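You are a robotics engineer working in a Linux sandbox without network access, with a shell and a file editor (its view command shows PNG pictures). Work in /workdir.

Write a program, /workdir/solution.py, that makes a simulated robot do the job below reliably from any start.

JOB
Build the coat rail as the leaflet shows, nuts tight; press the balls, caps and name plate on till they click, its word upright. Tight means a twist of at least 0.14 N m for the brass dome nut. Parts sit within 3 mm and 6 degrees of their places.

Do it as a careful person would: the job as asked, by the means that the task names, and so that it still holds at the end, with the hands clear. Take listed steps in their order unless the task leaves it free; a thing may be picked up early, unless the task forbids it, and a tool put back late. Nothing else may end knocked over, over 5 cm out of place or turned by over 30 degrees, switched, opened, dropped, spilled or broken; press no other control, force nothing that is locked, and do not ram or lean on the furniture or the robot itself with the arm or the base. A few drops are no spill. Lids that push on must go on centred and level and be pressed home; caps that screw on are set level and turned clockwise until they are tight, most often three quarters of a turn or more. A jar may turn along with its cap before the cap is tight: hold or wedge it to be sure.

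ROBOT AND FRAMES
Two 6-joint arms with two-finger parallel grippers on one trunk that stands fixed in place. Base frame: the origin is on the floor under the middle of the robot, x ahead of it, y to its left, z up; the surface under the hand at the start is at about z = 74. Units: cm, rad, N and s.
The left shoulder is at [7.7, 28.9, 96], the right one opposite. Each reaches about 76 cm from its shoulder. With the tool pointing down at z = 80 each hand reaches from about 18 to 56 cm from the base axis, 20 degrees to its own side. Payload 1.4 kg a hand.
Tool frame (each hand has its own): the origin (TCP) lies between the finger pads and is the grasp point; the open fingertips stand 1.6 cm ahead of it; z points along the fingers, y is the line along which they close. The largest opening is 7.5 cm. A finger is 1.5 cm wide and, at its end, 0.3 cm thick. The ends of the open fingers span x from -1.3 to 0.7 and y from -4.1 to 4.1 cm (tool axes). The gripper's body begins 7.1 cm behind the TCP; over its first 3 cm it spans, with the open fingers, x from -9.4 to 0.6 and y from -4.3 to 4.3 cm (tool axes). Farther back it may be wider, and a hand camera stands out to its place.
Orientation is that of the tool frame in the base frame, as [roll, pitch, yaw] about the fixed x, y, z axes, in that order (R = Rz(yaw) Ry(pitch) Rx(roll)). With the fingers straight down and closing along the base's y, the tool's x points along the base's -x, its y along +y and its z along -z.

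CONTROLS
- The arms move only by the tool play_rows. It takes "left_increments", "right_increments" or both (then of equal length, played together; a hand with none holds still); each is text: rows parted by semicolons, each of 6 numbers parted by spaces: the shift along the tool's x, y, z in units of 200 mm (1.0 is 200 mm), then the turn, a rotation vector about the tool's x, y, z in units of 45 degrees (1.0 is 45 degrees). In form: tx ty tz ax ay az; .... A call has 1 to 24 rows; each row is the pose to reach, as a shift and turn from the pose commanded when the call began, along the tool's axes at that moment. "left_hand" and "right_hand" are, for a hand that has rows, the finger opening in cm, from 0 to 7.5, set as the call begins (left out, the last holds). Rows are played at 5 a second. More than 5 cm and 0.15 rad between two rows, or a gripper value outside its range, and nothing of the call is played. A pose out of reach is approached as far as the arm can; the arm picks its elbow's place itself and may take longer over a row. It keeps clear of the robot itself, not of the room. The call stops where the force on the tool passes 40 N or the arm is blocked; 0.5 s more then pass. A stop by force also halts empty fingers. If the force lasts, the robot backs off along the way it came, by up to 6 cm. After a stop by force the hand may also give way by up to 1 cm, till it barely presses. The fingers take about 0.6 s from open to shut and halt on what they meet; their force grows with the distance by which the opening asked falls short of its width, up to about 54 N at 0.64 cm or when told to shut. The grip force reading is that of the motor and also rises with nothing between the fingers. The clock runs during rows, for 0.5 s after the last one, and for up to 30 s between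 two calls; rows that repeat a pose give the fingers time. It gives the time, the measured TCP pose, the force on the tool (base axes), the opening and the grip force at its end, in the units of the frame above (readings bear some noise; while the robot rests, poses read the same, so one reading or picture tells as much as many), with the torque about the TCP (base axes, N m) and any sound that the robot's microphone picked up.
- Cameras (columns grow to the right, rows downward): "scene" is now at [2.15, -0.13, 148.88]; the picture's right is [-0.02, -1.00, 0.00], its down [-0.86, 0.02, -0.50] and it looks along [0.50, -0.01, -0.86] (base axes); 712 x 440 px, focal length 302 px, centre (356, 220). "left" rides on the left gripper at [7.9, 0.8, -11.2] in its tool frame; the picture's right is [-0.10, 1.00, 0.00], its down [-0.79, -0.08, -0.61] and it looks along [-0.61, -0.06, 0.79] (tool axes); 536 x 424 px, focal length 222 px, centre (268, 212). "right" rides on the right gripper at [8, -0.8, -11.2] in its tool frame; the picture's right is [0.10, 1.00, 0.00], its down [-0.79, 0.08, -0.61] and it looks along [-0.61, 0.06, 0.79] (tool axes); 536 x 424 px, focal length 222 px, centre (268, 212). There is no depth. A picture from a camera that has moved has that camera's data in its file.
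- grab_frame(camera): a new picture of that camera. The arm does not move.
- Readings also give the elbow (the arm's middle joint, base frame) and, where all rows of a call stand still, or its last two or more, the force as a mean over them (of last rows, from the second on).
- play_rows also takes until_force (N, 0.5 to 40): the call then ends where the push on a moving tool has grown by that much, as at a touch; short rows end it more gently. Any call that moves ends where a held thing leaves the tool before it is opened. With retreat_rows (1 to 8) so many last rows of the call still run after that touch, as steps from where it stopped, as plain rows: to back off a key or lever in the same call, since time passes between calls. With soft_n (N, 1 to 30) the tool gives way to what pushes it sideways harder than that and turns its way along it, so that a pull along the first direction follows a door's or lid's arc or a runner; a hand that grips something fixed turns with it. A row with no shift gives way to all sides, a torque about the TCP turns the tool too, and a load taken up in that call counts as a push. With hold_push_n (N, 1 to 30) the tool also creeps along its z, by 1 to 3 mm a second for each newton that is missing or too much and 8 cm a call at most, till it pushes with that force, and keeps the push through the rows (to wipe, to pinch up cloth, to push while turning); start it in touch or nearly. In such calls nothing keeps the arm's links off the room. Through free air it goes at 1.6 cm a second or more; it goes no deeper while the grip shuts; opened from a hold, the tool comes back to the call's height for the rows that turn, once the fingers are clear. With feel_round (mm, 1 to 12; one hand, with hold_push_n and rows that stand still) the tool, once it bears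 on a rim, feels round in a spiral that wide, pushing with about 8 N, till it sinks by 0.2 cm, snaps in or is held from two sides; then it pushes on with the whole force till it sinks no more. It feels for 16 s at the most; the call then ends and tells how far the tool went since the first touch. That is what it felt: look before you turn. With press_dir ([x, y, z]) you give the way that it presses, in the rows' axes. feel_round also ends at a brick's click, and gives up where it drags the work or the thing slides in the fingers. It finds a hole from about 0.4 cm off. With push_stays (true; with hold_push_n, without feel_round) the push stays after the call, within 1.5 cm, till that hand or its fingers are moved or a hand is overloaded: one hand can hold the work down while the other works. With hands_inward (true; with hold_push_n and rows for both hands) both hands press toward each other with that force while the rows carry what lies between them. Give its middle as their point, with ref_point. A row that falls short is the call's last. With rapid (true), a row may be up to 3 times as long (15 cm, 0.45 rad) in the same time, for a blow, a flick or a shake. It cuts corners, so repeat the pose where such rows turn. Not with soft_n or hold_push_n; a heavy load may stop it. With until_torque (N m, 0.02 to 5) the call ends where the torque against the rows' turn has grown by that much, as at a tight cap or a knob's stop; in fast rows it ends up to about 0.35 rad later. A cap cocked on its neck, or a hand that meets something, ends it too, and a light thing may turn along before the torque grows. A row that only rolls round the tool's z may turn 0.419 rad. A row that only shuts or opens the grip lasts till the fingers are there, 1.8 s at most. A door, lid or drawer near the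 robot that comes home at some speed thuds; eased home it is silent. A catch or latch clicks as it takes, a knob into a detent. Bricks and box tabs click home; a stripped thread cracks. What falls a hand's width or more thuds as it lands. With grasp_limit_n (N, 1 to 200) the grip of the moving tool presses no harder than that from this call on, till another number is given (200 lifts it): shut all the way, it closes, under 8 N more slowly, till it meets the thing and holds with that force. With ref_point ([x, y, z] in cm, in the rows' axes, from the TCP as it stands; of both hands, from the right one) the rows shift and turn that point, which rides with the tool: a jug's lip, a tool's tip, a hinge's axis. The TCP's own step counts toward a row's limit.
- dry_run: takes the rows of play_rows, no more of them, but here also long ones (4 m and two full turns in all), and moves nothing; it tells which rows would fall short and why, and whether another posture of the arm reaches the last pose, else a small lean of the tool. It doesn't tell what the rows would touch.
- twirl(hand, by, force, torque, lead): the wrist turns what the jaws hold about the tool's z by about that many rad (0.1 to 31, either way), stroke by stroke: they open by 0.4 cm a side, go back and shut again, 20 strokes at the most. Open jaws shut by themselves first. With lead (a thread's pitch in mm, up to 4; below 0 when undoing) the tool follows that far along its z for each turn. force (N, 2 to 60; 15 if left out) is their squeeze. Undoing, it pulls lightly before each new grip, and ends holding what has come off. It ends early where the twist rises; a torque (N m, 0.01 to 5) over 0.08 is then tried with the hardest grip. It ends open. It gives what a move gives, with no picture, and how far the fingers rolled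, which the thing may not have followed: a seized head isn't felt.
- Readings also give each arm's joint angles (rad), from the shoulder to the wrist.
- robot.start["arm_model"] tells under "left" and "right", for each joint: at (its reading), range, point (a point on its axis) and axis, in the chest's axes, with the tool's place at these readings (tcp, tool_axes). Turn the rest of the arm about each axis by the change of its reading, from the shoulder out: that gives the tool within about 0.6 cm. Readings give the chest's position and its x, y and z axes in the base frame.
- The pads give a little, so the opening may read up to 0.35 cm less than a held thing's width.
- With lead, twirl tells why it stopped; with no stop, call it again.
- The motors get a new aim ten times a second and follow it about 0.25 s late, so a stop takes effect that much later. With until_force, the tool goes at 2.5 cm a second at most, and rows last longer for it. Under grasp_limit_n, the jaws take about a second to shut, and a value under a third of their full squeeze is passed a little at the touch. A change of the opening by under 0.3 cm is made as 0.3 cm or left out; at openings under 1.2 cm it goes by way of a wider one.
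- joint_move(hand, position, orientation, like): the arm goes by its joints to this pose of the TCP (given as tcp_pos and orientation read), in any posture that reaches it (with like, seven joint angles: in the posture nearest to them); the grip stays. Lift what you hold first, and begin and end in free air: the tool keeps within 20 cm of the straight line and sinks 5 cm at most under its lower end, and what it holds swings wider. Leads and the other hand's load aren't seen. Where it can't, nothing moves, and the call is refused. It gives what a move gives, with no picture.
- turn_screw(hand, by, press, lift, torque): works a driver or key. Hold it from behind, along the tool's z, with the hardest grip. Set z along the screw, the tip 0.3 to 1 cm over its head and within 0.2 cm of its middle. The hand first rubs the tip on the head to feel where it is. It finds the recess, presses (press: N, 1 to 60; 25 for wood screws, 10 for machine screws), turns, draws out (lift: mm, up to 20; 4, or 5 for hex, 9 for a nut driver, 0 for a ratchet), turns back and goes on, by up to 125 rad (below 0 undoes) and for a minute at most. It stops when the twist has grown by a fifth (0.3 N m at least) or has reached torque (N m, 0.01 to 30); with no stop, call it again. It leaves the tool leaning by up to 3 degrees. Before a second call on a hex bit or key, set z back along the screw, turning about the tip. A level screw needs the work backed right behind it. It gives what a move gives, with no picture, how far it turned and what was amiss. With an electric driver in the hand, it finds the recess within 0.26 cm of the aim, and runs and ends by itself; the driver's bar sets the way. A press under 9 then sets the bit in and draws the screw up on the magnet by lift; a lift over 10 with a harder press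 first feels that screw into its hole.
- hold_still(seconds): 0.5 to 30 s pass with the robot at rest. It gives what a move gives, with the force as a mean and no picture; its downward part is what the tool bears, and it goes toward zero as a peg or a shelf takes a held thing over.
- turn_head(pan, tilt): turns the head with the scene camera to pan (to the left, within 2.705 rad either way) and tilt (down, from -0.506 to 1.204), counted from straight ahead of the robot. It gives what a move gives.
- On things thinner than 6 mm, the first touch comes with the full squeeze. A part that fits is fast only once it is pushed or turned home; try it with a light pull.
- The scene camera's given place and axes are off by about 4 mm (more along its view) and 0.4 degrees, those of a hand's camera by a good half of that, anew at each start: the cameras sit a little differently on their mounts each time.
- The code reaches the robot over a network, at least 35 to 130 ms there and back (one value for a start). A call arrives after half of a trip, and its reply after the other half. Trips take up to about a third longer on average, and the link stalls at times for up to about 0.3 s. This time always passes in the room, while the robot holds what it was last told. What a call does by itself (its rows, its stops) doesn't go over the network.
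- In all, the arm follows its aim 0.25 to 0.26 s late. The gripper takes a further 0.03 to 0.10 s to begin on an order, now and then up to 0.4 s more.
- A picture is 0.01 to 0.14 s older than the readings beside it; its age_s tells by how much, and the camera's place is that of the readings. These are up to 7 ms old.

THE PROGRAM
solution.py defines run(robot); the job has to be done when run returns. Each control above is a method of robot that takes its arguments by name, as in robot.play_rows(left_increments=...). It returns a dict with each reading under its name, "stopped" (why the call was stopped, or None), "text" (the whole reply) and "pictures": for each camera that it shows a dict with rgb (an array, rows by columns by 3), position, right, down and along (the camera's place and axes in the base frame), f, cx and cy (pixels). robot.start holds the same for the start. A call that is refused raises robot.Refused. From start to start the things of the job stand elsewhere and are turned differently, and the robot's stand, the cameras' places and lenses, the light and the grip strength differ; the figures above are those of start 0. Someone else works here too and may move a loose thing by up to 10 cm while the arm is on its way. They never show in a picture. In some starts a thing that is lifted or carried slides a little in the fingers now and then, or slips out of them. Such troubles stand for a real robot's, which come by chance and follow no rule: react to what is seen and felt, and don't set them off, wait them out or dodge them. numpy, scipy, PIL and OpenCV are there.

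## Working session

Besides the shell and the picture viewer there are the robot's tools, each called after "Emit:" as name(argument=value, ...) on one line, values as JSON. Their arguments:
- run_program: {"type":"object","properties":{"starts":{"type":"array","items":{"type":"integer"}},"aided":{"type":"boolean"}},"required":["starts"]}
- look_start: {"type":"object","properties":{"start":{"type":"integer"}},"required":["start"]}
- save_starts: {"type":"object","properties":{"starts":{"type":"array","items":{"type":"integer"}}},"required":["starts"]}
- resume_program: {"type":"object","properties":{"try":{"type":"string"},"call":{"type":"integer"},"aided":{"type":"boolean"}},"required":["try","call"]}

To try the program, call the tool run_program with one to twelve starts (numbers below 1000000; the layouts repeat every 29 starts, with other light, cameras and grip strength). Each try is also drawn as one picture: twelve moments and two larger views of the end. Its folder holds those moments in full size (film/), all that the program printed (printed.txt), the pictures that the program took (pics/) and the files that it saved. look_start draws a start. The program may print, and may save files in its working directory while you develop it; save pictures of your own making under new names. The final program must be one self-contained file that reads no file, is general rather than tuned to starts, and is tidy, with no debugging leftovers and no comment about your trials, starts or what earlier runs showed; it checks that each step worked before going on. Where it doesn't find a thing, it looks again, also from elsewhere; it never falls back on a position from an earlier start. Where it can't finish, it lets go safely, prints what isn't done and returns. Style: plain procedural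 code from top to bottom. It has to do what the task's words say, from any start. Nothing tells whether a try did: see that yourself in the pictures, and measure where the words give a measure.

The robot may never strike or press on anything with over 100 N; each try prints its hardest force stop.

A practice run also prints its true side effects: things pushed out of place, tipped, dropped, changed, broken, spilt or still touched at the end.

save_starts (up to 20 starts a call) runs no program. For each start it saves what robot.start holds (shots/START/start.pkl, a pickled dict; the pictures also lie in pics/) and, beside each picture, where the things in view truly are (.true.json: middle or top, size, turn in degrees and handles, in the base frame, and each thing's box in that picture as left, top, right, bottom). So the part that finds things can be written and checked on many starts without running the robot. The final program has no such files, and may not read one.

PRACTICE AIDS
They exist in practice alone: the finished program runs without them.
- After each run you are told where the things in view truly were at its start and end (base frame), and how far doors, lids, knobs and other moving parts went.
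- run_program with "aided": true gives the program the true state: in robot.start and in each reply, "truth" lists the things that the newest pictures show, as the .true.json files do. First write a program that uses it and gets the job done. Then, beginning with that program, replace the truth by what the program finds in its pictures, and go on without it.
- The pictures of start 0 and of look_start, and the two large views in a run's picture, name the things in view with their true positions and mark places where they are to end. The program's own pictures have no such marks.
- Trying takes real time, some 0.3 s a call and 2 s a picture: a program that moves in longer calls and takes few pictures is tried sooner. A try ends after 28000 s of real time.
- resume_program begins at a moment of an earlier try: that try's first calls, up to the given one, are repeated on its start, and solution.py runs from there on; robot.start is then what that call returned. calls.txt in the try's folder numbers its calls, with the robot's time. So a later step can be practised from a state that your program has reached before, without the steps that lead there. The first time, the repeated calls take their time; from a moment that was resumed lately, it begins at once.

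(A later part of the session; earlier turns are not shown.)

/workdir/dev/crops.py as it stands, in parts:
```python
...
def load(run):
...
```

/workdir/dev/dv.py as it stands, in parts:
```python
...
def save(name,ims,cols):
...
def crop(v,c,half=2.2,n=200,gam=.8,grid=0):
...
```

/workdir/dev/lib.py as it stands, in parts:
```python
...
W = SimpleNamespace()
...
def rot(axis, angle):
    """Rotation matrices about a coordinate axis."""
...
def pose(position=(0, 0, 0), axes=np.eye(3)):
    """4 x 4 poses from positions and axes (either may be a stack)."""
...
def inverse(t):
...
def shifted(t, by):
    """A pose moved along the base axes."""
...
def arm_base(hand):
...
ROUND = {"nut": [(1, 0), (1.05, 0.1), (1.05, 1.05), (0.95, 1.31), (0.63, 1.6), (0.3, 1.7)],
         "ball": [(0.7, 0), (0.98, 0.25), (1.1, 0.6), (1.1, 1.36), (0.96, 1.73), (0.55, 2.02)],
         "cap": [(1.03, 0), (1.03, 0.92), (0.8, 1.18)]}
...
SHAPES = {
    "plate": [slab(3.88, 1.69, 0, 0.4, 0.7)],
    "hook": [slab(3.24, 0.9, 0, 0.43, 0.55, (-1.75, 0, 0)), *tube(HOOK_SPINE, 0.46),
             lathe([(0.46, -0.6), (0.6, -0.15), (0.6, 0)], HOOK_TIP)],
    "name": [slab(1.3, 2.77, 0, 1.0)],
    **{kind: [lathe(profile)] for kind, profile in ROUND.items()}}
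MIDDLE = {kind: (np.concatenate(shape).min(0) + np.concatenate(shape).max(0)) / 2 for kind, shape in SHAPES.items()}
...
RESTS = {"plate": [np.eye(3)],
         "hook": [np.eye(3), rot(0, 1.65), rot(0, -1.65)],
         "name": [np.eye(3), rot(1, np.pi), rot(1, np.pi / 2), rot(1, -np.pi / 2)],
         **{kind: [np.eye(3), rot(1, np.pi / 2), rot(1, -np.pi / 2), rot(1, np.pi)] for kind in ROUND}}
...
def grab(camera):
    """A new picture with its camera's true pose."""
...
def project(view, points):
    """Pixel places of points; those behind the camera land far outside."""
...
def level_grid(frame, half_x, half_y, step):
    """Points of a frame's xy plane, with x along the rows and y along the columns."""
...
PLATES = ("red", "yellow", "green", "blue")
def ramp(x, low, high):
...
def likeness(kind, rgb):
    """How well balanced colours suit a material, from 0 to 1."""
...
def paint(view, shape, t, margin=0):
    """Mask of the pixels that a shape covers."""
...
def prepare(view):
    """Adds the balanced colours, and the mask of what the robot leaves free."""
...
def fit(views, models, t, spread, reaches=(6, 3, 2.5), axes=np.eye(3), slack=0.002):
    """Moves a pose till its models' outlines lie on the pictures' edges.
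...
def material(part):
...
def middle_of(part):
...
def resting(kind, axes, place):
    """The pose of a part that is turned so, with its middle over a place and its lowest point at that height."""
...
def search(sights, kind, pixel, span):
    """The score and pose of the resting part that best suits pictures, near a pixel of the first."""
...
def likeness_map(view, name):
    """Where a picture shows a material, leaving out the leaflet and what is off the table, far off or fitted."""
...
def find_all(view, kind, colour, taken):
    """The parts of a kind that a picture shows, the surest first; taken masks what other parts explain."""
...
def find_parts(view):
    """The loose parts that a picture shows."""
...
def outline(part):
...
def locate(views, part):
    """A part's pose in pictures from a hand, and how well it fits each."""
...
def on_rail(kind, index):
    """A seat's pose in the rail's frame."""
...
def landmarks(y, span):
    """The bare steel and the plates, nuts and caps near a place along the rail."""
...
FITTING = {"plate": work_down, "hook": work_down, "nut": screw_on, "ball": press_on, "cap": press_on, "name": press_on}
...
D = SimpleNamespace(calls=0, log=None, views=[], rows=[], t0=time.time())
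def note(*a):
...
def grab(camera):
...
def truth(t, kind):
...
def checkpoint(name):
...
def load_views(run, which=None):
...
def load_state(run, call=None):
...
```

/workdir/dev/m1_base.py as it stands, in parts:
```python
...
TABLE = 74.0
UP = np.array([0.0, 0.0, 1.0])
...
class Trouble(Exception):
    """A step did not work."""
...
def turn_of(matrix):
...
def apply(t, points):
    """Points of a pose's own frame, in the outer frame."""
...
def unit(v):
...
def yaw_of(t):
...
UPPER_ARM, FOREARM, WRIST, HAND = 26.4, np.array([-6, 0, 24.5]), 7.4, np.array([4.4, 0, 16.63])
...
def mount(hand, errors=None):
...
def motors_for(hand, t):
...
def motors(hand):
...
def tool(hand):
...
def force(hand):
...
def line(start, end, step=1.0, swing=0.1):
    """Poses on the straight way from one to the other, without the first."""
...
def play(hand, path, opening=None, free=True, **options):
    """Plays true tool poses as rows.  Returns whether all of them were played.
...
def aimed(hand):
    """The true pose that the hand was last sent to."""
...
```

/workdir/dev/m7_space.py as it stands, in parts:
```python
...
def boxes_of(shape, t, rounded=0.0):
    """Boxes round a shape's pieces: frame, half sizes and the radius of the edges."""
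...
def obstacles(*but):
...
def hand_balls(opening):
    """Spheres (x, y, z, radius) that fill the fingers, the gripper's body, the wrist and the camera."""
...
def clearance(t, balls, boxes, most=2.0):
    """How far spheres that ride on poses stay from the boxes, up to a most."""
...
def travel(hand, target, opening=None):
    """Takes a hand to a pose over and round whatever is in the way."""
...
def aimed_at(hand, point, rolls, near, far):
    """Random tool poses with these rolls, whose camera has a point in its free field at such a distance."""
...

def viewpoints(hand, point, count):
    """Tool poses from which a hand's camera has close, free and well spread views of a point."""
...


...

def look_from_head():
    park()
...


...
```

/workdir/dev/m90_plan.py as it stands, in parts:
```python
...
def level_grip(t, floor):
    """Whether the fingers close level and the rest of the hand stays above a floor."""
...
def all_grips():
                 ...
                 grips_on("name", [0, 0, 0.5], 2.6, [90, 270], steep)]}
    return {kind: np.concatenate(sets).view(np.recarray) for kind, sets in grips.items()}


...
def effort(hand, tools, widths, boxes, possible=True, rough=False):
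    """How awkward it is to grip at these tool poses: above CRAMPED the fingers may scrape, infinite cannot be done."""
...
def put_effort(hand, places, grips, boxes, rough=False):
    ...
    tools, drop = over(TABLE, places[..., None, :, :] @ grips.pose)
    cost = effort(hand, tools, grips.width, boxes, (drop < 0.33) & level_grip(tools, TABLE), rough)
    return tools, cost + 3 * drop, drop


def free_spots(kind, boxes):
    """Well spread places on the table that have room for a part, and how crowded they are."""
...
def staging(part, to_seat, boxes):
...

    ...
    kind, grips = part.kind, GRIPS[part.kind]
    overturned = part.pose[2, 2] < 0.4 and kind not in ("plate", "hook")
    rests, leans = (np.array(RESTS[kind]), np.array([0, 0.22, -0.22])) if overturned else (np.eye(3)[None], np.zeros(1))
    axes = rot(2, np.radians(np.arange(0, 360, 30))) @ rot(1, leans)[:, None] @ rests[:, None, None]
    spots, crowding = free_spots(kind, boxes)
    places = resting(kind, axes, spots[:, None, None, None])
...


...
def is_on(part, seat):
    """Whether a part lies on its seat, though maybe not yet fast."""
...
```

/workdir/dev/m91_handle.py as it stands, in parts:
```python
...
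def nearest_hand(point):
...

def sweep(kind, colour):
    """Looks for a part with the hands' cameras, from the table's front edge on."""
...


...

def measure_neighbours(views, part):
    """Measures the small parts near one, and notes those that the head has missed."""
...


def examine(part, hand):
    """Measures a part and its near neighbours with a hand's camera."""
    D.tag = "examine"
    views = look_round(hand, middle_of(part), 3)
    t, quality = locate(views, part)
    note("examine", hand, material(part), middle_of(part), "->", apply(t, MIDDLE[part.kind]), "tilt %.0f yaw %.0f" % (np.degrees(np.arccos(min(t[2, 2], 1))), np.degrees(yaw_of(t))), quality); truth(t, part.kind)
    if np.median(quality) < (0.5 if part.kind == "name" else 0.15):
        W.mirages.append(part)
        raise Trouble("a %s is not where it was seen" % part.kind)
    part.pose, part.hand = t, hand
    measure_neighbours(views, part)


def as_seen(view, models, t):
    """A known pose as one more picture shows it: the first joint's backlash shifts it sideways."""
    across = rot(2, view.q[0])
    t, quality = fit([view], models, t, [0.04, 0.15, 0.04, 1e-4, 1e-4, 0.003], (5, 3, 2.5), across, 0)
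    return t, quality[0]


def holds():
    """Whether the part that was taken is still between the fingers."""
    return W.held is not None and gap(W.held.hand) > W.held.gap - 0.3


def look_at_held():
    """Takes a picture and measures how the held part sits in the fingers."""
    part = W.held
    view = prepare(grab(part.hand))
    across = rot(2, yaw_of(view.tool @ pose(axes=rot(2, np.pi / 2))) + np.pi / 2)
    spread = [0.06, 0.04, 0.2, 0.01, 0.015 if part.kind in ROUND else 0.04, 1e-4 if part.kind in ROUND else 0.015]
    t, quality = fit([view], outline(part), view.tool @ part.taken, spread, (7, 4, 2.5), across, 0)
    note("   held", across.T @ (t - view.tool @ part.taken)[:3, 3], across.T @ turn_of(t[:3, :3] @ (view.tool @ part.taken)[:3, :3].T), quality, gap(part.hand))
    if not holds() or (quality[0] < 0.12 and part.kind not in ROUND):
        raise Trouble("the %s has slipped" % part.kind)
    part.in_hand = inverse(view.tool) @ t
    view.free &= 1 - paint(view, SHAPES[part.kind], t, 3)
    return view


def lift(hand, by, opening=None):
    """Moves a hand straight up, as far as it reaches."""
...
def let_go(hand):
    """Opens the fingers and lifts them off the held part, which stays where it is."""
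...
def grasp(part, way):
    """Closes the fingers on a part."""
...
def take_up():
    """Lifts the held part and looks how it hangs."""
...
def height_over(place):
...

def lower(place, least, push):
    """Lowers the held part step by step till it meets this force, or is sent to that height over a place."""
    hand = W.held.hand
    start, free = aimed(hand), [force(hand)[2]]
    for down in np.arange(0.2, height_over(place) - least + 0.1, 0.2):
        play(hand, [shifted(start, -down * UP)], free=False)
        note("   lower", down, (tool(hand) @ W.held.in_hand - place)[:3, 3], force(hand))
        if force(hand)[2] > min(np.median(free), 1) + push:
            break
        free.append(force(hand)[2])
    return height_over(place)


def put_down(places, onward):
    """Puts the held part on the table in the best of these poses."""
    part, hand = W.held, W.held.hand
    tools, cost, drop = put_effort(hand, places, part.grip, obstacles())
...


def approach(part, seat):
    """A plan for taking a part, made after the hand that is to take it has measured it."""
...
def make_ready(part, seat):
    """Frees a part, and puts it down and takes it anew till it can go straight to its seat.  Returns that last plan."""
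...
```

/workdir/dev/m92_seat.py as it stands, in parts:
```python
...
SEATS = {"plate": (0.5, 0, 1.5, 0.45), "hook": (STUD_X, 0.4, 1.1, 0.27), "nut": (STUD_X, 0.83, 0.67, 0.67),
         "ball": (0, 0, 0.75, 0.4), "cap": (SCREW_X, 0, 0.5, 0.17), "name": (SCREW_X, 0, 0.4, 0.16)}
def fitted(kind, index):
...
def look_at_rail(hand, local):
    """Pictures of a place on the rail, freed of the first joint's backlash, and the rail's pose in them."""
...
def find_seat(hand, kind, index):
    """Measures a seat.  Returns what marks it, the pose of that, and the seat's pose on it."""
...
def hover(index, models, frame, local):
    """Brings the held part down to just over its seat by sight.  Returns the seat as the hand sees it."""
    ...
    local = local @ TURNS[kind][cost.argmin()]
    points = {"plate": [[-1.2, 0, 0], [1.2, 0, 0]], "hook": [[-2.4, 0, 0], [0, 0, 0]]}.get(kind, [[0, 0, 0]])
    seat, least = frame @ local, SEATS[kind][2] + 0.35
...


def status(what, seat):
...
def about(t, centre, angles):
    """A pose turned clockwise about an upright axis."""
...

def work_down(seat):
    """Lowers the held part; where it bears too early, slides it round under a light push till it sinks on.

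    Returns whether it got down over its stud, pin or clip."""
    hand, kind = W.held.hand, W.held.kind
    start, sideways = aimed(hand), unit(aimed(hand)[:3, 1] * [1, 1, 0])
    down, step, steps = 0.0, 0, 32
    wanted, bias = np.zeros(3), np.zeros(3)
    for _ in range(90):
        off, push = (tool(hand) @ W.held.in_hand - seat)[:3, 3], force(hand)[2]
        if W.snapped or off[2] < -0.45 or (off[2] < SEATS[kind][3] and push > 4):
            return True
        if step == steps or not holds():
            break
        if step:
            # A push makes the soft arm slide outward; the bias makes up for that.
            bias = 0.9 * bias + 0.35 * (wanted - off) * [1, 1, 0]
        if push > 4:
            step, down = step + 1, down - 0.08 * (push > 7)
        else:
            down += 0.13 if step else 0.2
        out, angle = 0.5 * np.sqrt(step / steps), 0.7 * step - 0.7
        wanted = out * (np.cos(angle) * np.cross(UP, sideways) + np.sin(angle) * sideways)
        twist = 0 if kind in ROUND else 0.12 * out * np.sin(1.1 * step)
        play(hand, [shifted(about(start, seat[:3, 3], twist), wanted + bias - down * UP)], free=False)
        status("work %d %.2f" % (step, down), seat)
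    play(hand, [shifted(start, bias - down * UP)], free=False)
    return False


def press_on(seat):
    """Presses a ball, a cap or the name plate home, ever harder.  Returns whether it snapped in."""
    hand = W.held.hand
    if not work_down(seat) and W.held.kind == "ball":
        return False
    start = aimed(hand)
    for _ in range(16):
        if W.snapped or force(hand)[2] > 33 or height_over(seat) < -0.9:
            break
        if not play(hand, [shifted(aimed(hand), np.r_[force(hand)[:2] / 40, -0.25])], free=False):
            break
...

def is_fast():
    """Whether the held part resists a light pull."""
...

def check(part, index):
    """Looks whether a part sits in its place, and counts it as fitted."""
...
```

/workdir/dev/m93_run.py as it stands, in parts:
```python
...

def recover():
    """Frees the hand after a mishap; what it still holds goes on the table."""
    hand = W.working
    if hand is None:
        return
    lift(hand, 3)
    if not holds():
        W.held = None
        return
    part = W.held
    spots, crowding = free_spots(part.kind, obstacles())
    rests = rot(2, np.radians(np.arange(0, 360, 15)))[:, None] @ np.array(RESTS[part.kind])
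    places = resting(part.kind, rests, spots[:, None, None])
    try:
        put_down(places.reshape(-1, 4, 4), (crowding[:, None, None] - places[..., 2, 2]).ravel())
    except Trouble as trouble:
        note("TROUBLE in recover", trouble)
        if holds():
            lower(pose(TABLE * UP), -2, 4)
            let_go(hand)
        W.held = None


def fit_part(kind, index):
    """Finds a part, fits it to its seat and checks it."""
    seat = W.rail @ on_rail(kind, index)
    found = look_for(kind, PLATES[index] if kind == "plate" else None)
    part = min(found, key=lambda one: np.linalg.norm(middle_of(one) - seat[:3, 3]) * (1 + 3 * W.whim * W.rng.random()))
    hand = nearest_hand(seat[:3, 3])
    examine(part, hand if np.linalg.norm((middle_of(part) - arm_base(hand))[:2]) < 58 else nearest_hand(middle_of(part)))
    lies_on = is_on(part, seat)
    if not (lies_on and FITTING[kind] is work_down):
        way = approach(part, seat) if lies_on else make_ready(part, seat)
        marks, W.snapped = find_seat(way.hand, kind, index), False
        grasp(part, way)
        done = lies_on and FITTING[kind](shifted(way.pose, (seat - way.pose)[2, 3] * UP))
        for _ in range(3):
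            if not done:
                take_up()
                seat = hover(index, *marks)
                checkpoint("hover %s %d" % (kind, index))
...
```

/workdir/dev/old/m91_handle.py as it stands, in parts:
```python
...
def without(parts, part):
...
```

```bash
cd /workdir/dev; export OMP_NUM_THREADS=1 OPENBLAS_NUM_THREADS=1; cat > t45.py <<'E'
from dv import *
import glob,re
out=[]
for d in sorted(glob.glob('/workdir/runs/029_start*')):
    run=d.split('/')[-1]; L=open(d+'/log.txt').read().split('\n')
    meta=pickle.load(open(d+'/views.pkl','rb'))
    files=[f for f in sorted(glob.glob(d+"/pics/*.png"), key=lambda f: int(os.path.basename(f).split("_")[0])) if not os.path.basename(f).startswith("000")][-len(meta):]
    num=np.array([int(os.path.basename(f).split('_')[0]) for f in files])
    cks=sorted(int(f[:-4]) for f in os.listdir(d+'/ck'))
    for i,l in enumerate(L):
        m=re.search(r'^\[(\d+) \d+\]    rail',l)
        if not m: continue
        c=int(m[1]); nxt=next((x for x in L[i+1:] if re.search(r'check \w+ \d|hover \w+ \d call|TROUBLE',x)),'')
        mm=re.search(r'(check|hover) (\w+) (\d)',nxt)
        if not mm or mm[2] in('plate','hook') and c%3: continue
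        present,kind,index=mm[1]=='check',mm[2],int(mm[3])
        ids=np.flatnonzero(num<=c)[-3:]
        load_state(run,max(k for k in cks if k<=c)); V=[prepare(v) for v in load_views(run,ids)]
        if any(v.camera=='scene' for v in V): print('skip'); continue
        local=on_rail(kind,index)
        frame,_=fit(V,landmarks(local[1,3],13),W.rail,[0.25,0.25,0.15,0.002,0.002,0.003],(7,4,3,2.5))
        for view in V: view.pose=pose(arm_base(view.camera),rot(2,view.swivel))@shifted(view.pose,-arm_base(view.camera))
        part=SimpleNamespace(kind=kind,colour=PLATES[index] if kind=='plate' else None)
        spin=1e-4 if kind in ROUND else .05
        t,q=fit(V,outline(part),frame@local@pose([0,0,.3]),[0.3,0.3,0.3,0.03,0.03,spin],(7,4,2.5),slack=5e-4)
        f=[]
        for v in V:
            inner=cv2.erode(paint(v,SHAPES[kind],t),np.ones((3,3)))*v.free; f.append((likeness(outline(part)[0][0],v.colours)*inner).sum()/max(inner.sum(),1))
        out.append((kind,present,run,c,q,np.array(f),(inverse(frame@local)@t)[:3,3]))
for kind in FITTING:
    for pr in (True,False):
        R=[o for o in out if o[0]==kind and o[1]==pr]
        if not R: continue
        print(kind,pr,len(R),'q',np.percentile([np.median(o[4]) for o in R],[0,10,50,90,100]).round(2),'fill',np.percentile([np.median(o[5]) for o in R],[0,10,50,90,100]).round(2),'off',np.mean([o[6] for o in R],0).round(2),np.std([o[6] for o in R],0).round(2))
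        for o in sorted(R,key=lambda o:np.median(o[4])*(1 if pr else -1))[:2]: print('      ',o[2],o[3],o[4].round(2),o[5].round(2),o[6].round(2))
E
time python3 t45.py
```

```text
skip
skip
skip
skip
skip
skip
skip
skip
skip
skip
skip
skip
skip
skip
skip
skip
skip
skip
skip
skip
skip
skip
skip
skip
plate True 12 q [0.   0.   0.04 0.19 0.51] fill [0.   0.   0.   0.83 0.98] off [-0.13  0.01  0.51] [0.24 0.11 0.66]
       029_start26 171 [0.01 0.   0.  ] [0. 0. 0.] [-0.17  0.05  0.19]
       029_start27 483 [0.   0.   0.03] [0. 0. 0.] [-0.14  0.04  0.23]
plate False 12 q [0.   0.02 0.03 0.04 0.04] fill [0. 0. 0. 0. 0.] off [ 0.05 -0.03  0.29] [0.1  0.18 0.2 ]
       029_start20 252 [0.03 0.04 0.04] [0. 0. 0.] [-0.1  -0.38  0.05]
       029_start21 180 [0.04 0.04 0.04] [0. 0. 0.] [-0.04 -0.02  0.09]
hook True 10 q [0.   0.   0.03 0.08 0.25] fill [0.   0.   0.   0.05 0.51] off [-0.13  0.12  0.42] [0.36 0.12 0.11]
       029_start20 714 [0.   0.   0.06] [0. 0. 0.] [0.03 0.31 0.48]
       029_start24 660 [0. 0. 0.] [0. 0. 0.] [0.  0.  0.3]
hook False 10 q [0.   0.   0.05 0.07 0.07] fill [0. 0. 0. 0. 0.] off [ 0.16 -0.05  0.25] [0.22 0.24 0.12]
       029_start24 624 [0.07 0.07 0.07] [0. 0. 0.] [ 0.37 -0.07  0.2 ]
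       029_start21 462 [0.07 0.07 0.09] [0. 0. 0.] [ 0.48 -0.26  0.08]
nut True 36 q [0.   0.   0.11 0.22 0.29] fill [0.   0.   0.65 0.95 0.99] off [0.1  0.13 0.46] [0.25 0.31 0.28]
       029_start0 987 [0.05 0.   0.  ] [0. 0. 0.] [0.14 0.14 0.01]
       029_start0 1092 [0.   0.   0.12] [0.   0.   0.75] [0.09 0.47 0.63]
nut False 33 q [0.   0.   0.   0.08 0.12] fill [0.   0.   0.   0.44 0.5 ] off [0.04 0.02 0.33] [0.15 0.1  0.34]
       029_start28 912 [0.12 0.12 0.11] [0.22 0.23 0.24] [0.   0.1  0.45]
       029_start27 865 [0.09 0.09 0.09] [0.45 0.47 0.48] [ 0.26 -0.04  0.29]
ball True 29 q [0.   0.   0.03 0.08 0.17] fill [0.   0.   0.06 0.8  0.99] off [ 0.02 -0.    0.32] [0.21 0.16 0.18]
       029_start20 1752 [0. 0. 0.] [0. 0. 0.] [0.  0.  0.3]
       029_start21 1296 [0. 0. 0.] [0. 0. 0.] [0.  0.  0.3]
ball False 36 q [0.   0.   0.   0.09 0.16] fill [0.   0.   0.   0.79 0.99] off [0.01 0.05 0.27] [0.2  0.14 0.2 ]
       029_start20 1382 [0.16 0.25 0.15] [0.89 0.87 0.78] [-0.28  0.05  0.31]
       029_start26 1270 [0.15 0.16 0.1 ] [0.66 0.69 0.74] [-0.08  0.15  0.54]
cap True 18 q [0.   0.   0.   0.07 0.09] fill [0.   0.   0.   0.17 0.67] off [-0.05 -0.02  0.26] [0.15 0.06 0.17]
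       029_start0 2650 [0.   0.   0.09] [0.   0.   0.12] [-0.02  0.    0.09]
       029_start20 1889 [0. 0. 0.] [0. 0. 0.] [0.  0.  0.3]
cap False 23 q [0.   0.   0.   0.07 0.17] fill [0.   0.   0.   0.41 0.86] off [0.04 0.04 0.24] [0.2  0.2  0.23]
       029_start0 2957 [0.15 0.17 0.24] [0.59 0.69 0.67] [-0.01  0.85  0.55]
       029_start0 2606 [0.07 0.11 0.09] [0.36 0.51 0.55] [ 0.3  -0.13  0.03]
name True 9 q [0.   0.   0.   0.16 0.18] fill [0.   0.   0.   0.49 0.6 ] off [-0.02 -0.01  0.4 ] [0.08 0.15 0.18]
       029_start21 1576 [0. 0. 0.] [0. 0. 0.] [0.  0.  0.3]
       029_start22 1811 [0. 0. 0.] [0. 0. 0.] [0.  0.  0.3]
name False 11 q [0.   0.   0.   0.17 0.2 ] fill [0.   0.   0.   0.65 0.75] off [0.06 0.02 0.41] [0.24 0.2  0.31]
       029_start27 2305 [0.2  0.24 0.1 ] [0.86 0.26 0.18] [ 0.22 -0.23 -0.21]
       029_start25 1964 [0.17 0.17 0.54] [0.75 0.74 0.8 ] [-0.14 -0.12  0.82]
real	0m46.149s
user	0m44.131s
sys	0m0.907s
```

```bash
cd /workdir/dev; export OMP_NUM_THREADS=1 OPENBLAS_NUM_THREADS=1; python3 - <<'E'
s=open('t45.py').read()
s=s.replace("    for i,l in enumerate(L):\n","    IDS=[m['n'] for m in meta if m['tag'] in ('side','check') and m['camera']!='scene']; k3=-3\n    for i,l in enumerate(L):\n")
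s=s.replace("        c=int(m[1]);","        k3+=3; c=int(m[1]);")
s=s.replace("ids=np.flatnonzero(num<=c)[-3:]","ids=IDS[k3:k3+3]")
open('t45.py','w').write(s)
E
time python3 t45.py
```

```text
plate True 12 q [0.51 0.6  0.64 0.68 0.73] fill [0.76 0.92 0.96 0.97 0.97] off [ 0.02  0.   -0.02] [0.02 0.02 0.04]
       029_start25 198 [0.56 0.51 0.48] [0.98 0.96 0.86] [0.06 0.03 0.01]
       029_start21 117 [0.71 0.6  0.58] [0.96 0.92 0.86] [-0.01  0.   -0.02]
plate False 12 q [0.01 0.01 0.02 0.02 0.03] fill [0. 0. 0. 0. 0.] off [ 0.21 -0.05  0.05] [0.13 0.09 0.19]
       029_start20 252 [0.03 0.02 0.03] [0. 0. 0.] [ 0.2  -0.13  0.02]
       029_start25 108 [0.03 0.02 0.02] [0. 0. 0.] [ 0.26 -0.02  0.12]
hook True 14 q [0.44 0.47 0.54 0.59 0.67] fill [0.75 0.81 0.9  0.92 0.93] off [-0.01  0.   -0.02] [0.03 0.04 0.03]
       029_start20 657 [0.44 0.54 0.4 ] [0.83 0.91 0.83] [ 0.   -0.04 -0.05]
       029_start0 543 [0.43 0.46 0.48] [0.86 0.9  0.66] [-0.09  0.04 -0.04]
hook False 10 q [0.02 0.03 0.05 0.06 0.07] fill [0.   0.   0.   0.01 0.01] off [0.04 0.01 0.47] [0.07 0.15 0.2 ]
       029_start28 633 [0.07 0.1  0.02] [0.   0.14 0.  ] [ 0.1  -0.04  0.46]
       029_start26 372 [0.07 0.06 0.04] [0.   0.   0.05] [0.07 0.05 0.66]
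nut True 36 q [0.3  0.33 0.41 0.47 0.52] fill [0.64 0.7  0.92 0.95 0.97] off [-0.02  0.02  0.03] [0.03 0.03 0.03]
       029_start21 683 [0.28 0.3  0.56] [0.7  0.6  0.74] [-0.    0.06  0.04]
       029_start23 592 [0.3  0.32 0.3 ] [0.81 0.7  0.77] [ 0.01 -0.01  0.  ]
nut False 36 q [0.03 0.04 0.05 0.09 0.12] fill [0.   0.   0.02 0.3  0.37] off [ 0.19  0.03 -0.06] [0.15 0.1  0.29]
       029_start23 863 [0.08 0.19 0.12] [0.17 0.38 0.37] [ 0.3  -0.07 -0.59]
       029_start27 865 [0.12 0.05 0.11] [0.26 0.29 0.24] [ 0.1   0.1  -0.17]
ball True 34 q [0.35 0.41 0.48 0.58 0.64] fill [0.81 0.89 0.98 1.   1.  ] off [-0.05 -0.02  0.02] [0.06 0.07 0.05]
       029_start26 1321 [0.39 0.24 0.35] [0.92 0.9  0.88] [-0.04  0.11 -0.12]
       029_start25 1397 [0.3  0.48 0.39] [0.87 0.99 0.87] [ 0.01 -0.    0.01]
ball False 42 q [0.03 0.03 0.04 0.07 0.6 ] fill [0.04 0.05 0.09 0.25 0.98] off [-0.02 -0.    0.37] [0.16 0.13 0.24]
       029_start20 1382 [0.33 0.6  0.64] [0.76 0.98 1.  ] [-0.13  0.05  0.24]
       029_start27 1458 [0.36 0.31 0.44] [0.96 0.85 0.88] [-0.11 -0.09  0.21]
cap True 21 q [0.04 0.38 0.47 0.52 0.53] fill [0.01 0.74 0.93 0.97 0.99] off [ 0.   -0.02 -0.  ] [0.03 0.05 0.06]
       029_start22 1662 [0.02 0.04 0.4 ] [0.01 0.   0.72] [-0.01 -0.19  0.24]
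       029_start22 1712 [0.04 0.02 0.47] [0.   0.01 0.65] [-0.02  0.02 -0.02]
cap False 24 q [0.   0.03 0.03 0.03 0.04] fill [0.   0.   0.   0.02 0.03] off [ 0.03 -0.02  0.43] [0.19 0.1  0.2 ]
       029_start20 1903 [0.04 0.05 0.04] [0.   0.03 0.  ] [ 0.01 -0.03  0.34]
       029_start27 2231 [0.04 0.05 0.04] [0.01 0.01 0.06] [-0.05 -0.02  0.34]
name True 9 q [0.02 0.3  0.52 0.64 0.64] fill [0.29 0.62 0.81 0.82 0.83] off [-0.02  0.05 -0.04] [0.02 0.04 0.02]
       029_start22 1811 [0.02 0.01 0.57] [0.27 0.29 0.82] [-0.04  0.03 -0.04]
       029_start23 1400 [0.25 0.37 0.57] [0.8  0.8  0.74] [ 0.01  0.04 -0.08]
name False 13 q [0.02 0.02 0.04 0.57 0.6 ] fill [0.09 0.21 0.24 0.86 0.87] off [0.22 0.01 0.42] [0.14 0.17 0.24]
       029_start25 1693 [0.46 0.6  0.68] [0.87 0.85 0.88] [0.22 0.32 0.37]
       029_start25 1848 [0.68 0.5  0.58] [0.85 0.78 0.88] [0.44 0.   0.27]
real	0m54.031s
user	0m52.465s
sys	0m0.753s
```

```bash
cd /workdir/dev; grep -E "   rail|check " ../runs/029_start22/log.txt | tail -14 | cut -c1-170; grep -h "check " ../runs/029_start*/log.txt | grep -v FAILED | awk '{print}' | python3 -c "
import sys,re,numpy as np
Q={}
for l in sys.stdin:
    m=re.search(r'check (\w+) \d \[(.*?)\] \[(.*?)\] \[(.*?)\]',l); Q.setdefault(m[1],[]).append(np.r_[[float(x) for x in m[2].split()],[float(x) for x in m[3].split()],np.median([float(x) for x in m[4].split()])])
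np.set_printoptions(precision=2,suppress=True)
for k,v in Q.items(): v=np.array(v); print(k,len(v),'maxabs',np.abs(v[:,:6]).max(0),'minq',v[:,6].min())
"
```

```text
[1321 1997]    rail [ 0.057 -0.029 -0.005] 0.003 [0.247 0.421 0.3  ] [-0.346  1.068 -1.85 ]
[1321 1997] check ball 1 [ 0.018 -0.095  0.136] [-0.012 -0.017  0.   ] [0.359 0.551 0.264]
[1409 2147]    rail [ 0.039 -0.031 -0.004] 0.001 [0.519 0.374 0.443] [-1.968 -0.862  2.65 ]
[1447 2186]    rail [0.013 0.005 0.049] 0.002 [0.39  0.314 0.45 ] [-2.406  4.068 -2.545]
[1447 2186] check ball 2 [-0.069 -0.073  0.057] [ 0.006 -0.029  0.   ] [0.332 0.174 0.566]
[1628 2472]    rail [ 0.032  0.024 -0.052] 0.001 [0.347 0.462 0.343] [ 1.361 -4.012  1.981]
[1662 2508]    rail [ 0.04   0.026 -0.002] -0.001 [0.493 0.239 0.405] [ 0.08  -2.098  2.451]
[1662 2508] check cap 0 [-0.007 -0.007 -0.004] [-0.003 -0.011 -0.   ] [0.369 0.475 0.315]
[1677 2534]    rail [ 0.065  0.086 -0.122] -0.001 [0.313 0.268 0.288] [-0.648  2.421 -1.484]
[1712 2569]    rail [ 0.045 -0.066  0.208] 0.001 [0.305 0.241 0.479] [-1.605  1.019  0.258]
[1712 2569] check cap 1 [-0.    -0.006 -0.086] [-0.013 -0.002 -0.   ] [0.444 0.39  0.4  ]
[1761 2652]    rail [ 0.042 -0.031 -0.015] -0.001 [0.403 0.478 0.377] [-0.952  1.548  0.088]
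[1811 2702]    rail [0.019 0.022 0.03 ] 0.005 [0.288 0.331 0.47 ] [-2.857  1.972 -1.493]
[1811 2702] check name 0 [-0.009  0.033 -0.055] [-0.006  0.021  0.023] [0.584 0.618 0.603]
plate 40 maxabs [0.1  0.08 0.15 0.08 0.02 0.05] minq 0.522
hook 38 maxabs [0.1  0.08 0.1  0.01 0.01 0.02] minq 0.43
nut 36 maxabs [0.07 0.08 0.17 0.06 0.05 0.  ] minq 0.324
ball 34 maxabs [0.15 0.13 0.18 0.04 0.05 0.  ] minq 0.329
cap 20 maxabs [0.13 0.1  0.11 0.04 0.05 0.  ] minq 0.369
name 9 maxabs [0.05 0.13 0.1  0.01 0.02 0.04] minq 0.375
```

```bash
cd /workdir/dev; export OMP_NUM_THREADS=1 OPENBLAS_NUM_THREADS=1; cat > t46.py <<'E'
from dv import *
run='029_start22'; load_state(run,1591); W.mirages=[]
V=load_views(run); n=[int(os.path.basename(v.file).split('_')[0]) for v in V]
k=max(i for i,v in enumerate(V) if v.camera=='scene' and n[i]<1580)
c=np.array([51.5,19.2,77.7]); ims=[]
for v in V[k+1:k+28]:
    if v.camera=='scene': break
    prepare(v); px=project(v,c); t0=time.time()
    P=find_all(v,'ball',None,0)
    vis=0<px[0]<536 and 0<px[1]<424 and v.free[int(px[1]),int(px[0])]
    print(v.file[-13:],v.pose[:3,3].round(0),px.round(),vis,[(middle_of(p).round(0).tolist(),round(p.score,2)) for p in P],'%.1f'%(time.time()-t0))
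    if vis:
        ims+=[crop(v,c,5,200),crop(SimpleNamespace(**{**vars(v),'rgb':np.repeat((255*likeness_map(v,'ball')).astype('u1')[...,None],3,2)}),c,5,200)]
save('a',ims,6)
E
python3 t46.py
```

```text
579_right.png [ 25. -60.  89.] [1191.  467.] False [([31.0, -55.0, 75.0], np.float64(0.64)), ([29.0, -58.0, 75.0], np.float64(0.59))] 0.1
581_right.png [ 24. -47.  85.] [-999. -999.] False [([29.0, -58.0, 75.0], np.float64(0.59)), ([31.0, -55.0, 75.0], np.float64(0.57)), ([30.0, -56.0, 75.0], np.float64(0.35))] 0.1
583_right.png [ 18. -55.  85.] [-999. -999.] False [([29.0, -58.0, 75.0], np.float64(0.62)), ([30.0, -55.0, 75.0], np.float64(0.56))] 0.1Traceback (most recent call last):
  File "/workdir/dev/t46.py", line 14, in <module>
    save('a',ims,6)
    ~~~~^^^^^^^^^^^
  File "/workdir/dev/dv.py", line 17, in save
    H=max(i.shape[0] for i in ims); Wd=max(i.shape[1] for i in ims); rows=(len(ims)+cols-1)//cols
ValueError: max() iterable argument is empty
```

```bash
cd /workdir/dev; export OMP_NUM_THREADS=1 OPENBLAS_NUM_THREADS=1; sed -i 's/n\[i\]<1580/n[i]<1600/; s/V\[k+1:k+28\]/V[k+1:k+40]/' t46.py; python3 - <<'E'
import glob,os
print([os.path.basename(f)[:-4] for f in sorted(glob.glob('/workdir/runs/029_start22/pics/*scene.png'),key=lambda f:int(os.path.basename(f).split('_')[0]))][-10:])
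E
python3 t46.py
```

```text
['1509_scene', '1522_scene', '1561_scene', '1577_scene', '1586_scene', '1595_scene', '1653_scene', '1725_scene', '1774_scene', '1783_scene']
597_right.png [ 28. -48.  89.] [3933. 1371.] False [([29.0, -58.0, 75.0], np.float64(0.45)), ([31.0, -55.0, 75.0], np.float64(0.41))] 0.1
599_right.png [ 29. -36.  93.] [792. 451.] False [([31.0, -55.0, 75.0], np.float64(0.52)), ([29.0, -55.0, 75.0], np.float64(0.42)), ([29.0, -58.0, 75.0], np.float64(0.42))] 0.1
601_right.png [ 29. -25.  93.] [656. 324.] False [] 0.1
603_right.png [33. -9. 92.] [191. 268.] 0 [([87.0, 27.0, 75.0], np.float64(0.51)), ([69.0, 3.0, 75.0], np.float64(0.49)), ([74.0, 17.0, 75.0], np.float64(0.46)), ([87.0, 17.0, 75.0], np.float64(0.45)), ([88.0, 20.0, 75.0], np.float64(0.45)), ([71.0, 8.0, 75.0], np.float64(0.44)), ([72.0, 11.0, 75.0], np.float64(0.43)), ([70.0, 6.0, 75.0], np.float64(0.43)), ([66.0, 14.0, 75.0], np.float64(0.43)), ([73.0, 14.0, 75.0], np.float64(0.42)), ([67.0, 11.0, 75.0], np.float64(0.41)), ([68.0, 9.0, 75.0], np.float64(0.38))] 0.1
1606_left.png [24. 18. 91.] [207. 249.] 0 [] 0.1
1608_left.png [27. 32. 92.] [ -9. 207.] False [([64.0, 24.0, 75.0], np.float64(0.41))] 0.1
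1610_left.png [33. 44. 91.] [-999. -999.] False [] 0.1
1612_left.png [27. 59. 89.] [-999. -999.] False [] 0.1
615_right.png [ 41. -53.  90.] [645. 442.] False [] 0.1
617_right.png [ 44. -40.  92.] [645. 379.] False [] 0.1
619_right.png [ 46. -31.  88.] [417. 227.] 1 [([42.0, 50.0, 75.0], np.float64(0.47)), ([42.0, 31.0, 75.0], np.float64(0.46)), ([42.0, 16.0, 76.0], np.float64(0.4))] 0.1
621_right.png [ 42. -13.  88.] [182. 206.] 1 [([63.0, 28.0, 75.0], np.float64(0.56)), ([85.0, 33.0, 75.0], np.float64(0.54)), ([66.0, 14.0, 75.0], np.float64(0.51)), ([64.0, 24.0, 75.0], np.float64(0.49)), ([68.0, 6.0, 75.0], np.float64(0.47)), ([32.0, 5.0, 76.0], np.float64(0.44)), ([77.0, 50.0, 75.0], np.float64(0.37)), ([74.0, 19.0, 75.0], np.float64(0.36))] 0.1
1624_left.png [43. 12. 92.] [343. 153.] 1 [] 0.1
1626_left.png [44. 26. 90.] [ -17. -196.] False [([84.0, 32.0, 75.0], np.float64(0.41))] 0.1
1628_left.png [47. 41. 88.] [-999. -999.] False [] 0.1
1630_left.png [43. 59. 87.] [-999. -999.] False [] 0.1
633_right.png [ 55. -59.  87.] [537. 512.] False [] 0.1
635_right.png [ 56. -39.  88.] [416. 638.] False [] 0.1
637_right.png [ 59. -27.  89.] [352. 361.] 0 [([52.0, 6.0, 78.0], np.float64(0.6)), ([41.0, 25.0, 75.0], np.float64(0.52)), ([40.0, 5.0, 75.0], np.float64(0.51)), ([36.0, 25.0, 75.0], np.float64(0.5)), ([39.0, 36.0, 75.0], np.float64(0.49)), ([39.0, 18.0, 75.0], np.float64(0.48)), ([55.0, -11.0, 78.0], np.float64(0.43)), ([37.0, 32.0, 75.0], np.float64(0.43)), ([54.0, -3.0, 78.0], np.float64(0.42)), ([40.0, 10.0, 75.0], np.float64(0.41)), ([44.0, 12.0, 76.0], np.float64(0.4))] 0.1
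639_right.png [ 58. -10.  88.] [403. 355.] 1 [([52.0, 31.0, 76.0], np.float64(0.45)), ([40.0, 41.0, 75.0], np.float64(0.4)), ([50.0, 47.0, 75.0], np.float64(0.36)), ([46.0, 36.0, 75.0], np.float64(0.35))] 0.1
1643_left.png [55. 17. 88.] [-287. -147.] False [([78.0, -2.0, 75.0], np.float64(0.47)), ([70.0, 6.0, 75.0], np.float64(0.46)), ([81.0, 18.0, 75.0], np.float64(0.44)), ([67.0, 8.0, 75.0], np.float64(0.42)), ([71.0, 11.0, 75.0], np.float64(0.39)), ([65.0, 17.0, 75.0], np.float64(0.38)), ([71.0, 13.0, 75.0], np.float64(0.38)), ([81.0, 7.0, 75.0], np.float64(0.38)), ([70.0, 9.0, 75.0], np.float64(0.38))] 0.1
1646_left.png [56. 30. 88.] [-999. -999.] False [([79.0, 26.0, 75.0], np.float64(0.38))] 0.1
1648_left.png [58. 43. 87.] [-999. -999.] False [] 0.1
1650_left.png [61. 58. 86.] [-999. -999.] False [] 0.1
```

```bash
cd /workdir/dev; mkdir -p old; cp m9*.py m7_space.py m1_base.py old/; python3 - <<'E'
import re
def sub(f,a,b,n=1):
    s=open(f).read(); assert s.count(a)>=1,(f,a); open(f,'w').write(s.replace(a,b) if n==0 else s.replace(a,b,n))
def cut(f,start,end,new):
    s=open(f).read(); i=s.index(start); j=s.index(end,i) if end else len(s); open(f,'w').write(s[:i]+new+s[j:])

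# ---- viewpoints: overhead option
cut('m7_space.py','def viewpoints(','def look_from_head','''def viewpoints(hand, point, count, overhead):
    """Tool poses from which a hand's camera has free and well spread views of a point, close by or from high above."""
    t = aimed_at(hand, point, W.rng.uniform(-1.7, 1.7, 2000), *((27, 36) if overhead else (14, 28)))[:500]
    boxes = obstacles()
    t = t[clearance(t, hand_balls(4), boxes) > 1.5] if len(t) else t
    if not len(t):
        raise Trouble("a place cannot be looked at")
    eyes = (t @ mount(hand))[:, :3, 3] - point
    sights = pose(point + unit(eyes)[:, None] * np.arange(2, 12, 0.7)[:, None])
    hidden = clearance(sights, np.zeros((1, 4)), boxes).min(1) < 0.4
    q, last, chosen, steep = motors_for(hand, t), motors(hand), [], unit(eyes)[:, 2]
    cost = np.linalg.norm(eyes, axis=1) / 7 + 3 * hidden + 3 * ramp(steep, 0.55, 0.2) + 2 * ramp(q[:, 2], 1, 0.6)
    for _ in range(count):
        apart = np.arccos(np.clip(unit(eyes) @ unit(eyes[chosen]).T, -1, 1)).min(1, initial=0.9)
        chosen.append(np.argmin(cost + 0.3 * np.abs(q - last).max(1) - 4 * apart - 15 * overhead * steep))
        last = q[chosen[-1]]
    return t[chosen]


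def look_round(hand, point, count, overhead=False):
    views = []
    for t in viewpoints(hand, point, count, overhead):
        travel(hand, t, 4)
        views.append(prepare(grab(hand)))
    return views


''')

# ---- planner
sub('m90_plan.py','''    cost = effort(hand, tools, grips.width, boxes, (drop < 0.33) & level_grip(tools, TABLE), rough)
    return tools, cost + 3 * drop, drop''','''    possible = (drop < 0.33) & level_grip(tools, TABLE) if rough else (drop < 1) & level_grip(tools, TABLE - 1)
    return tools, effort(hand, tools, grips.width, boxes, possible, rough) + 3 * drop + 10 * ramp(drop, 0.33, 1), drop''')
sub('m90_plan.py','''    overturned = part.pose[2, 2] < 0.4 and kind not in ("plate", "hook")
    rests, leans = (np.array(RESTS[kind]), np.array([0, 0.22, -0.22])) if overturned else (np.eye(3)[None], np.zeros(1))
''','''    overturned = part.pose[2, 2] < 0.4
    rests = np.array(RESTS[kind] if overturned else RESTS[kind][:1])
    leans = np.array([0, 0.22, -0.22] if overturned and kind not in ("plate", "hook") else [0])
''')
sub('m90_plan.py','''    return {kind: np.concatenate(sets).view(np.recarray) for kind, sets in grips.items()}
''','''    collar = grips["hook"][1]
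    grips["hook"][1] = collar[clearance(collar.pose, hand_balls(1.9), boxes_of(SHAPES["hook"], pose(), 0.9)) > 0.12]
    return {kind: np.concatenate(sets).view(np.recarray) for kind, sets in grips.items()}
''')

# ---- handling
cut('m91_handle.py','def sweep(','def measure_neighbours','')
cut('m91_handle.py','def examine(','def as_seen','''def examine(part, hand):
    """Measures a part and its near neighbours with a hand's camera.  It counts as a mirage unless that works."""
    D.tag = "examine"
    W.mirages.append(part)
    views = look_round(hand, middle_of(part), 3)
    t, quality = locate(views, part)
    note("examine", hand, material(part), middle_of(part), "->", apply(t, MIDDLE[part.kind]), "tilt %.0f yaw %.0f" % (np.degrees(np.arccos(min(t[2, 2], 1))), np.degrees(yaw_of(t))), quality); truth(t, part.kind)
    if np.median(quality) < {"name": 0.5, "plate": 0.15, "hook": 0.15}.get(part.kind, 0.23):
        raise Trouble("a %s is not where it was seen" % part.kind)
    part.pose, part.hand = t, hand
    W.mirages.pop()
    measure_neighbours(views, part)


def confirm(view, kind, colour, seat, spot):
    """Examines what a picture shows of a kind about a spot, till one proves to be such a part.  Returns that."""
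    for _ in range(4):
        found = [part for part in find_parts(view) if (part.kind, part.colour) == (kind, colour)
                 and (spot is None or (part.score > 0.45 and np.linalg.norm(middle_of(part) - spot) < 20))]
        if not found:
            break
        part = min(found, key=lambda one: 80 * ramp(one.score, 0.6, 0.4)
                   + np.linalg.norm(middle_of(one) - seat) * (1 + 3 * W.whim * W.rng.random()))
        W.parts = [one for one in W.parts if one.kind != kind or np.linalg.norm(middle_of(one) - middle_of(part)) > 1]
        W.parts.append(part)
        near = np.linalg.norm((middle_of(part) - arm_base(nearest_hand(seat)))[:2]) < 58
        try:
            examine(part, nearest_hand(seat if near else middle_of(part)))
            return part
        except Trouble as trouble:
            note("MIRAGE", trouble)
            W.parts = without(W.parts, part)
    return None


def find_loose(head_view, kind, colour, seat):
    """Finds and measures a loose part: from the head, or else from above the table, first where one was lost."""
    part = confirm(head_view, kind, colour, seat, None)
    spots = level_grid(W.table @ pose([-13, -4, 0]), 20, 63, 18).reshape(-1, 3)
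    for spot in sorted(spots, key=lambda one: np.linalg.norm(one - W.lost)):
        if part is None:
            D.tag = "sweep"
            try:
                view = look_round(nearest_hand(spot), spot + 2 * UP, 1, True)[0]
            except Trouble:
                continue
            part = confirm(view, kind, colour, seat, spot)
    if part is None:
        W.mirages = []
        raise Trouble("no loose %s is to be seen" % kind)
    return part


''')
cut('m91_handle.py','def lower(','def put_down','''def lower(place, least, push):
    """Lowers the held part step by step till it meets this force, or is sent to that height over a place.

    Returns its height there, freed of what the arm gives under the force."""
    hand = W.held.hand
    start, free = aimed(hand), [force(hand)[2]]
    for down in np.arange(0.2, height_over(place) - least + 0.1, 0.2):
        if W.snapped or force(hand)[2] > np.clip(np.median(free), 0, 1) + push:
            break
        free.append(force(hand)[2])
        play(hand, [shifted(start, -down * UP)], free=False)
        note("   lower", down, (tool(hand) @ W.held.in_hand - place)[:3, 3], force(hand))
    return height_over(place) + 0.025 * max(force(hand)[2] - 5, 0)


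''')

# ---- seats
cut('m92_seat.py','def work_down(','def is_fast','''def work_down(seat):
    """Lowers the held part; where it bears too early, taps round with it till it sinks on.

    Returns whether it got down over its stud, pin or clip."""
    hand, kind = W.held.hand, W.held.kind
    start, inward = aimed(hand), np.arctan2(*(arm_base(hand) - seat[:3, 3])[1::-1])
    heights, bias = [], np.zeros(3)
    for tap in range(16):
        if tap:
            wanted = rot(2, inward + 2.4 * (tap - 1)) @ [0.11 * np.sqrt(tap), 0, 0]
            twist = 0 if kind in ROUND else 0.035 * np.sin(1.7 * (tap - 1))
            touch = shifted(about(start, seat[:3, 3], twist), wanted + bias + (aimed(hand) - start)[2, 3] * UP)
            play(hand, [shifted(aimed(hand), 0.9 * UP), *shifted(touch, np.outer([0.9, 0.45], UP))], free=False)
            bias += 0.5 * (wanted - (tool(hand) @ W.held.in_hand - seat)[:3, 3]) * [1, 1, 0]
        heights.append(lower(seat, -0.6, 4))
        status("tap %d %.2f" % (tap, heights[-1]), seat)
        if not holds():
            raise Trouble("the %s has slipped" % kind)
        if W.snapped or heights[-1] < SEATS[kind][3] or (kind in ("cap", "name") and heights[-1] < np.median(heights) - 0.2):
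            return True
    return False


def press_on(seat):
    """Presses a ball, a cap or the name plate home, ever harder.  Returns whether it snapped in."""
    hand = W.held.hand
    if not work_down(seat):
        return False
    # The wrist gives way across this line, and is led that way to keep the push upright.
    start, stiff = aimed(hand), unit(tool(hand)[:3, :3] @ (HAND + WRIST * UP))
    for _ in range(22):
        if W.snapped or force(hand)[2] > 32 or np.linalg.norm(force(hand)) > 37 or height_over(seat) < -1.2:
            break
        aside = force(hand) * [1, 1, 0]
        if not play(hand, [shifted(aimed(hand), (aside - (aside @ stiff) * stiff) / 30 - 0.25 * UP)], free=False):
            break
        status("push", seat)
    if W.snapped:
        return True
    play(hand, line(aimed(hand), start, 0.7), free=False)
    let_go(hand)
    raise Trouble("a %s does not snap in" % W.parts[-1].kind)


''')
sub('m92_seat.py','''    points = {"plate": [[-1.2, 0, 0], [1.2, 0, 0]], "hook": [[-2.4, 0, 0], [0, 0, 0]]}.get(kind, [[0, 0, 0]])''',
 '''    ends = {"plate": [(-1.2, 0), (1.2, 0)], "hook": [(-2.4, 0), (0, 0)], "name": [(0, -1.2), (0, 1.2)]}
    points = np.pad(ends.get(kind, [(0, 0)]), ((0, 0), (0, 1)))''')
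cut('m92_seat.py','def check(',None,'''def on_seat(kind, index):
    """The part that is seen to lie on a seat, or None."""
    local = on_rail(kind, index)
    part = SimpleNamespace(kind=kind, colour=PLATES[index] if kind == "plate" else None, index=index,
                           hand=nearest_hand(apply(W.rail, local[:3, 3])))
    D.tag = "check"
    for _ in range(3 if W.fast else 1):
        views, frame = look_at_rail(part.hand, local)
        spread = [0.3, 0.3, 0.3, 0.03, 0.03, 1e-4 if kind in ROUND else 0.05]
        part.pose, quality = fit(views, outline(part), frame @ local @ pose(0.2 * UP), spread, (9, 6, 4, 2.5), slack=5e-4)
        part.off = inverse(frame @ local) @ part.pose
        note("check", kind, index, part.off[:3, 3], turn_of(part.off[:3, :3]), quality); truth(part.pose, kind)
        if np.median(quality) > 0.2:
            part.on_rail = local @ part.off
            return part
    W.fast = W.snapped = False
    return None


def is_home(part):
    """Whether a part that lies on its seat is fast and in its place."""
    in_place = np.abs(part.off[:3, 3]).max() < 0.3 and np.linalg.norm(turn_of(part.off[:3, :3])) < 0.15
    return W.snapped or (in_place and (W.fast or part.kind in ("plate", "hook")))
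''')
cut('m93_run.py','def recover',None,'''def recover():
    """Frees the hand after a mishap; what it still holds goes on the table."""
    hand = W.working
    if hand is None:
        return
    W.lost = tool(hand)[:3, 3]
    lift(hand, 3)
    if not holds():
        W.held = None
        return
    part = W.held
    spots, crowding = free_spots(part.kind, obstacles())
    rests = rot(2, np.radians(np.arange(0, 360, 15)))[:, None] @ np.array(RESTS[part.kind])
    places = resting(part.kind, rests, spots[:, None, None])
    try:
        put_down(places.reshape(-1, 4, 4), (crowding[:, None, None] - places[..., 2, 2]).ravel())
    except Trouble as trouble:
        note("TROUBLE in recover", trouble)
        if holds():
            lower(pose(TABLE * UP), -2, 4)
            let_go(hand)
        W.held = None


def fit_part(kind, index, part):
    """Fits a part to its seat: the one that already lies there, or else a loose one."""
    seat, view = W.rail @ on_rail(kind, index), look_from_head()
    W.parts = find_parts(view)
    if part is None:
        part = find_loose(view, kind, PLATES[index] if kind == "plate" else None, seat[:3, 3])
    else:
        W.parts = [one for one in W.parts if np.linalg.norm(middle_of(one) - middle_of(part)) > 2] + [part]
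        if not is_on(part, seat):
            examine(part, part.hand)
    lies_on = is_on(part, seat)
    way = approach(part, seat) if lies_on else make_ready(part, seat)
    marks = find_seat(way.hand, kind, index)
    grasp(part, way)
    W.fast = lies_on and FITTING[kind](shifted(way.pose, (seat - way.pose)[2, 3] * UP))
    for _ in range(3):
        if not W.fast:
            take_up()
            seat = hover(index, *marks)
            checkpoint("hover %s %d" % (kind, index))
            W.fast = FITTING[kind](seat)
    if not W.fast:
        raise Trouble("a %s does not go on" % kind)
    let_go(part.hand)


def do_step(kind, index):
    """Tries a step, each time in a somewhat different way, till its part is fast and seen in its place."""
    W.fast, W.snapped, W.mirages, W.lost = False, False, [], W.rail[:3, 3]
    for attempt in range(TRIES):
        W.whim = min(0.4 * attempt, 2)
        try:
            part = on_seat(kind, index) if attempt else None
            if part is None or not is_home(part):
                fit_part(kind, index, part)
                part = on_seat(kind, index)
            if part is None or not is_home(part):
                raise Trouble("the %s does not sit in its place" % kind)
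            part.pose = W.rail @ part.on_rail
            W.fitted.append(part)
            return
        except (Trouble, W.robot.Refused) as trouble:
            note("TROUBLE", trouble)
            last = trouble
            recover()
    raise Trouble(last)


TRIES = 8
''')
E
grep -n "mirages\|snapped" m1_base.py
```

```text
240:        W.snapped |= "snap" in W.reply["text"] or "click" in W.reply["text"]
276:    W.parts, W.fitted, W.held, W.working, W.snapped = [], [], None, None, False
278:    W.mirages = []
```

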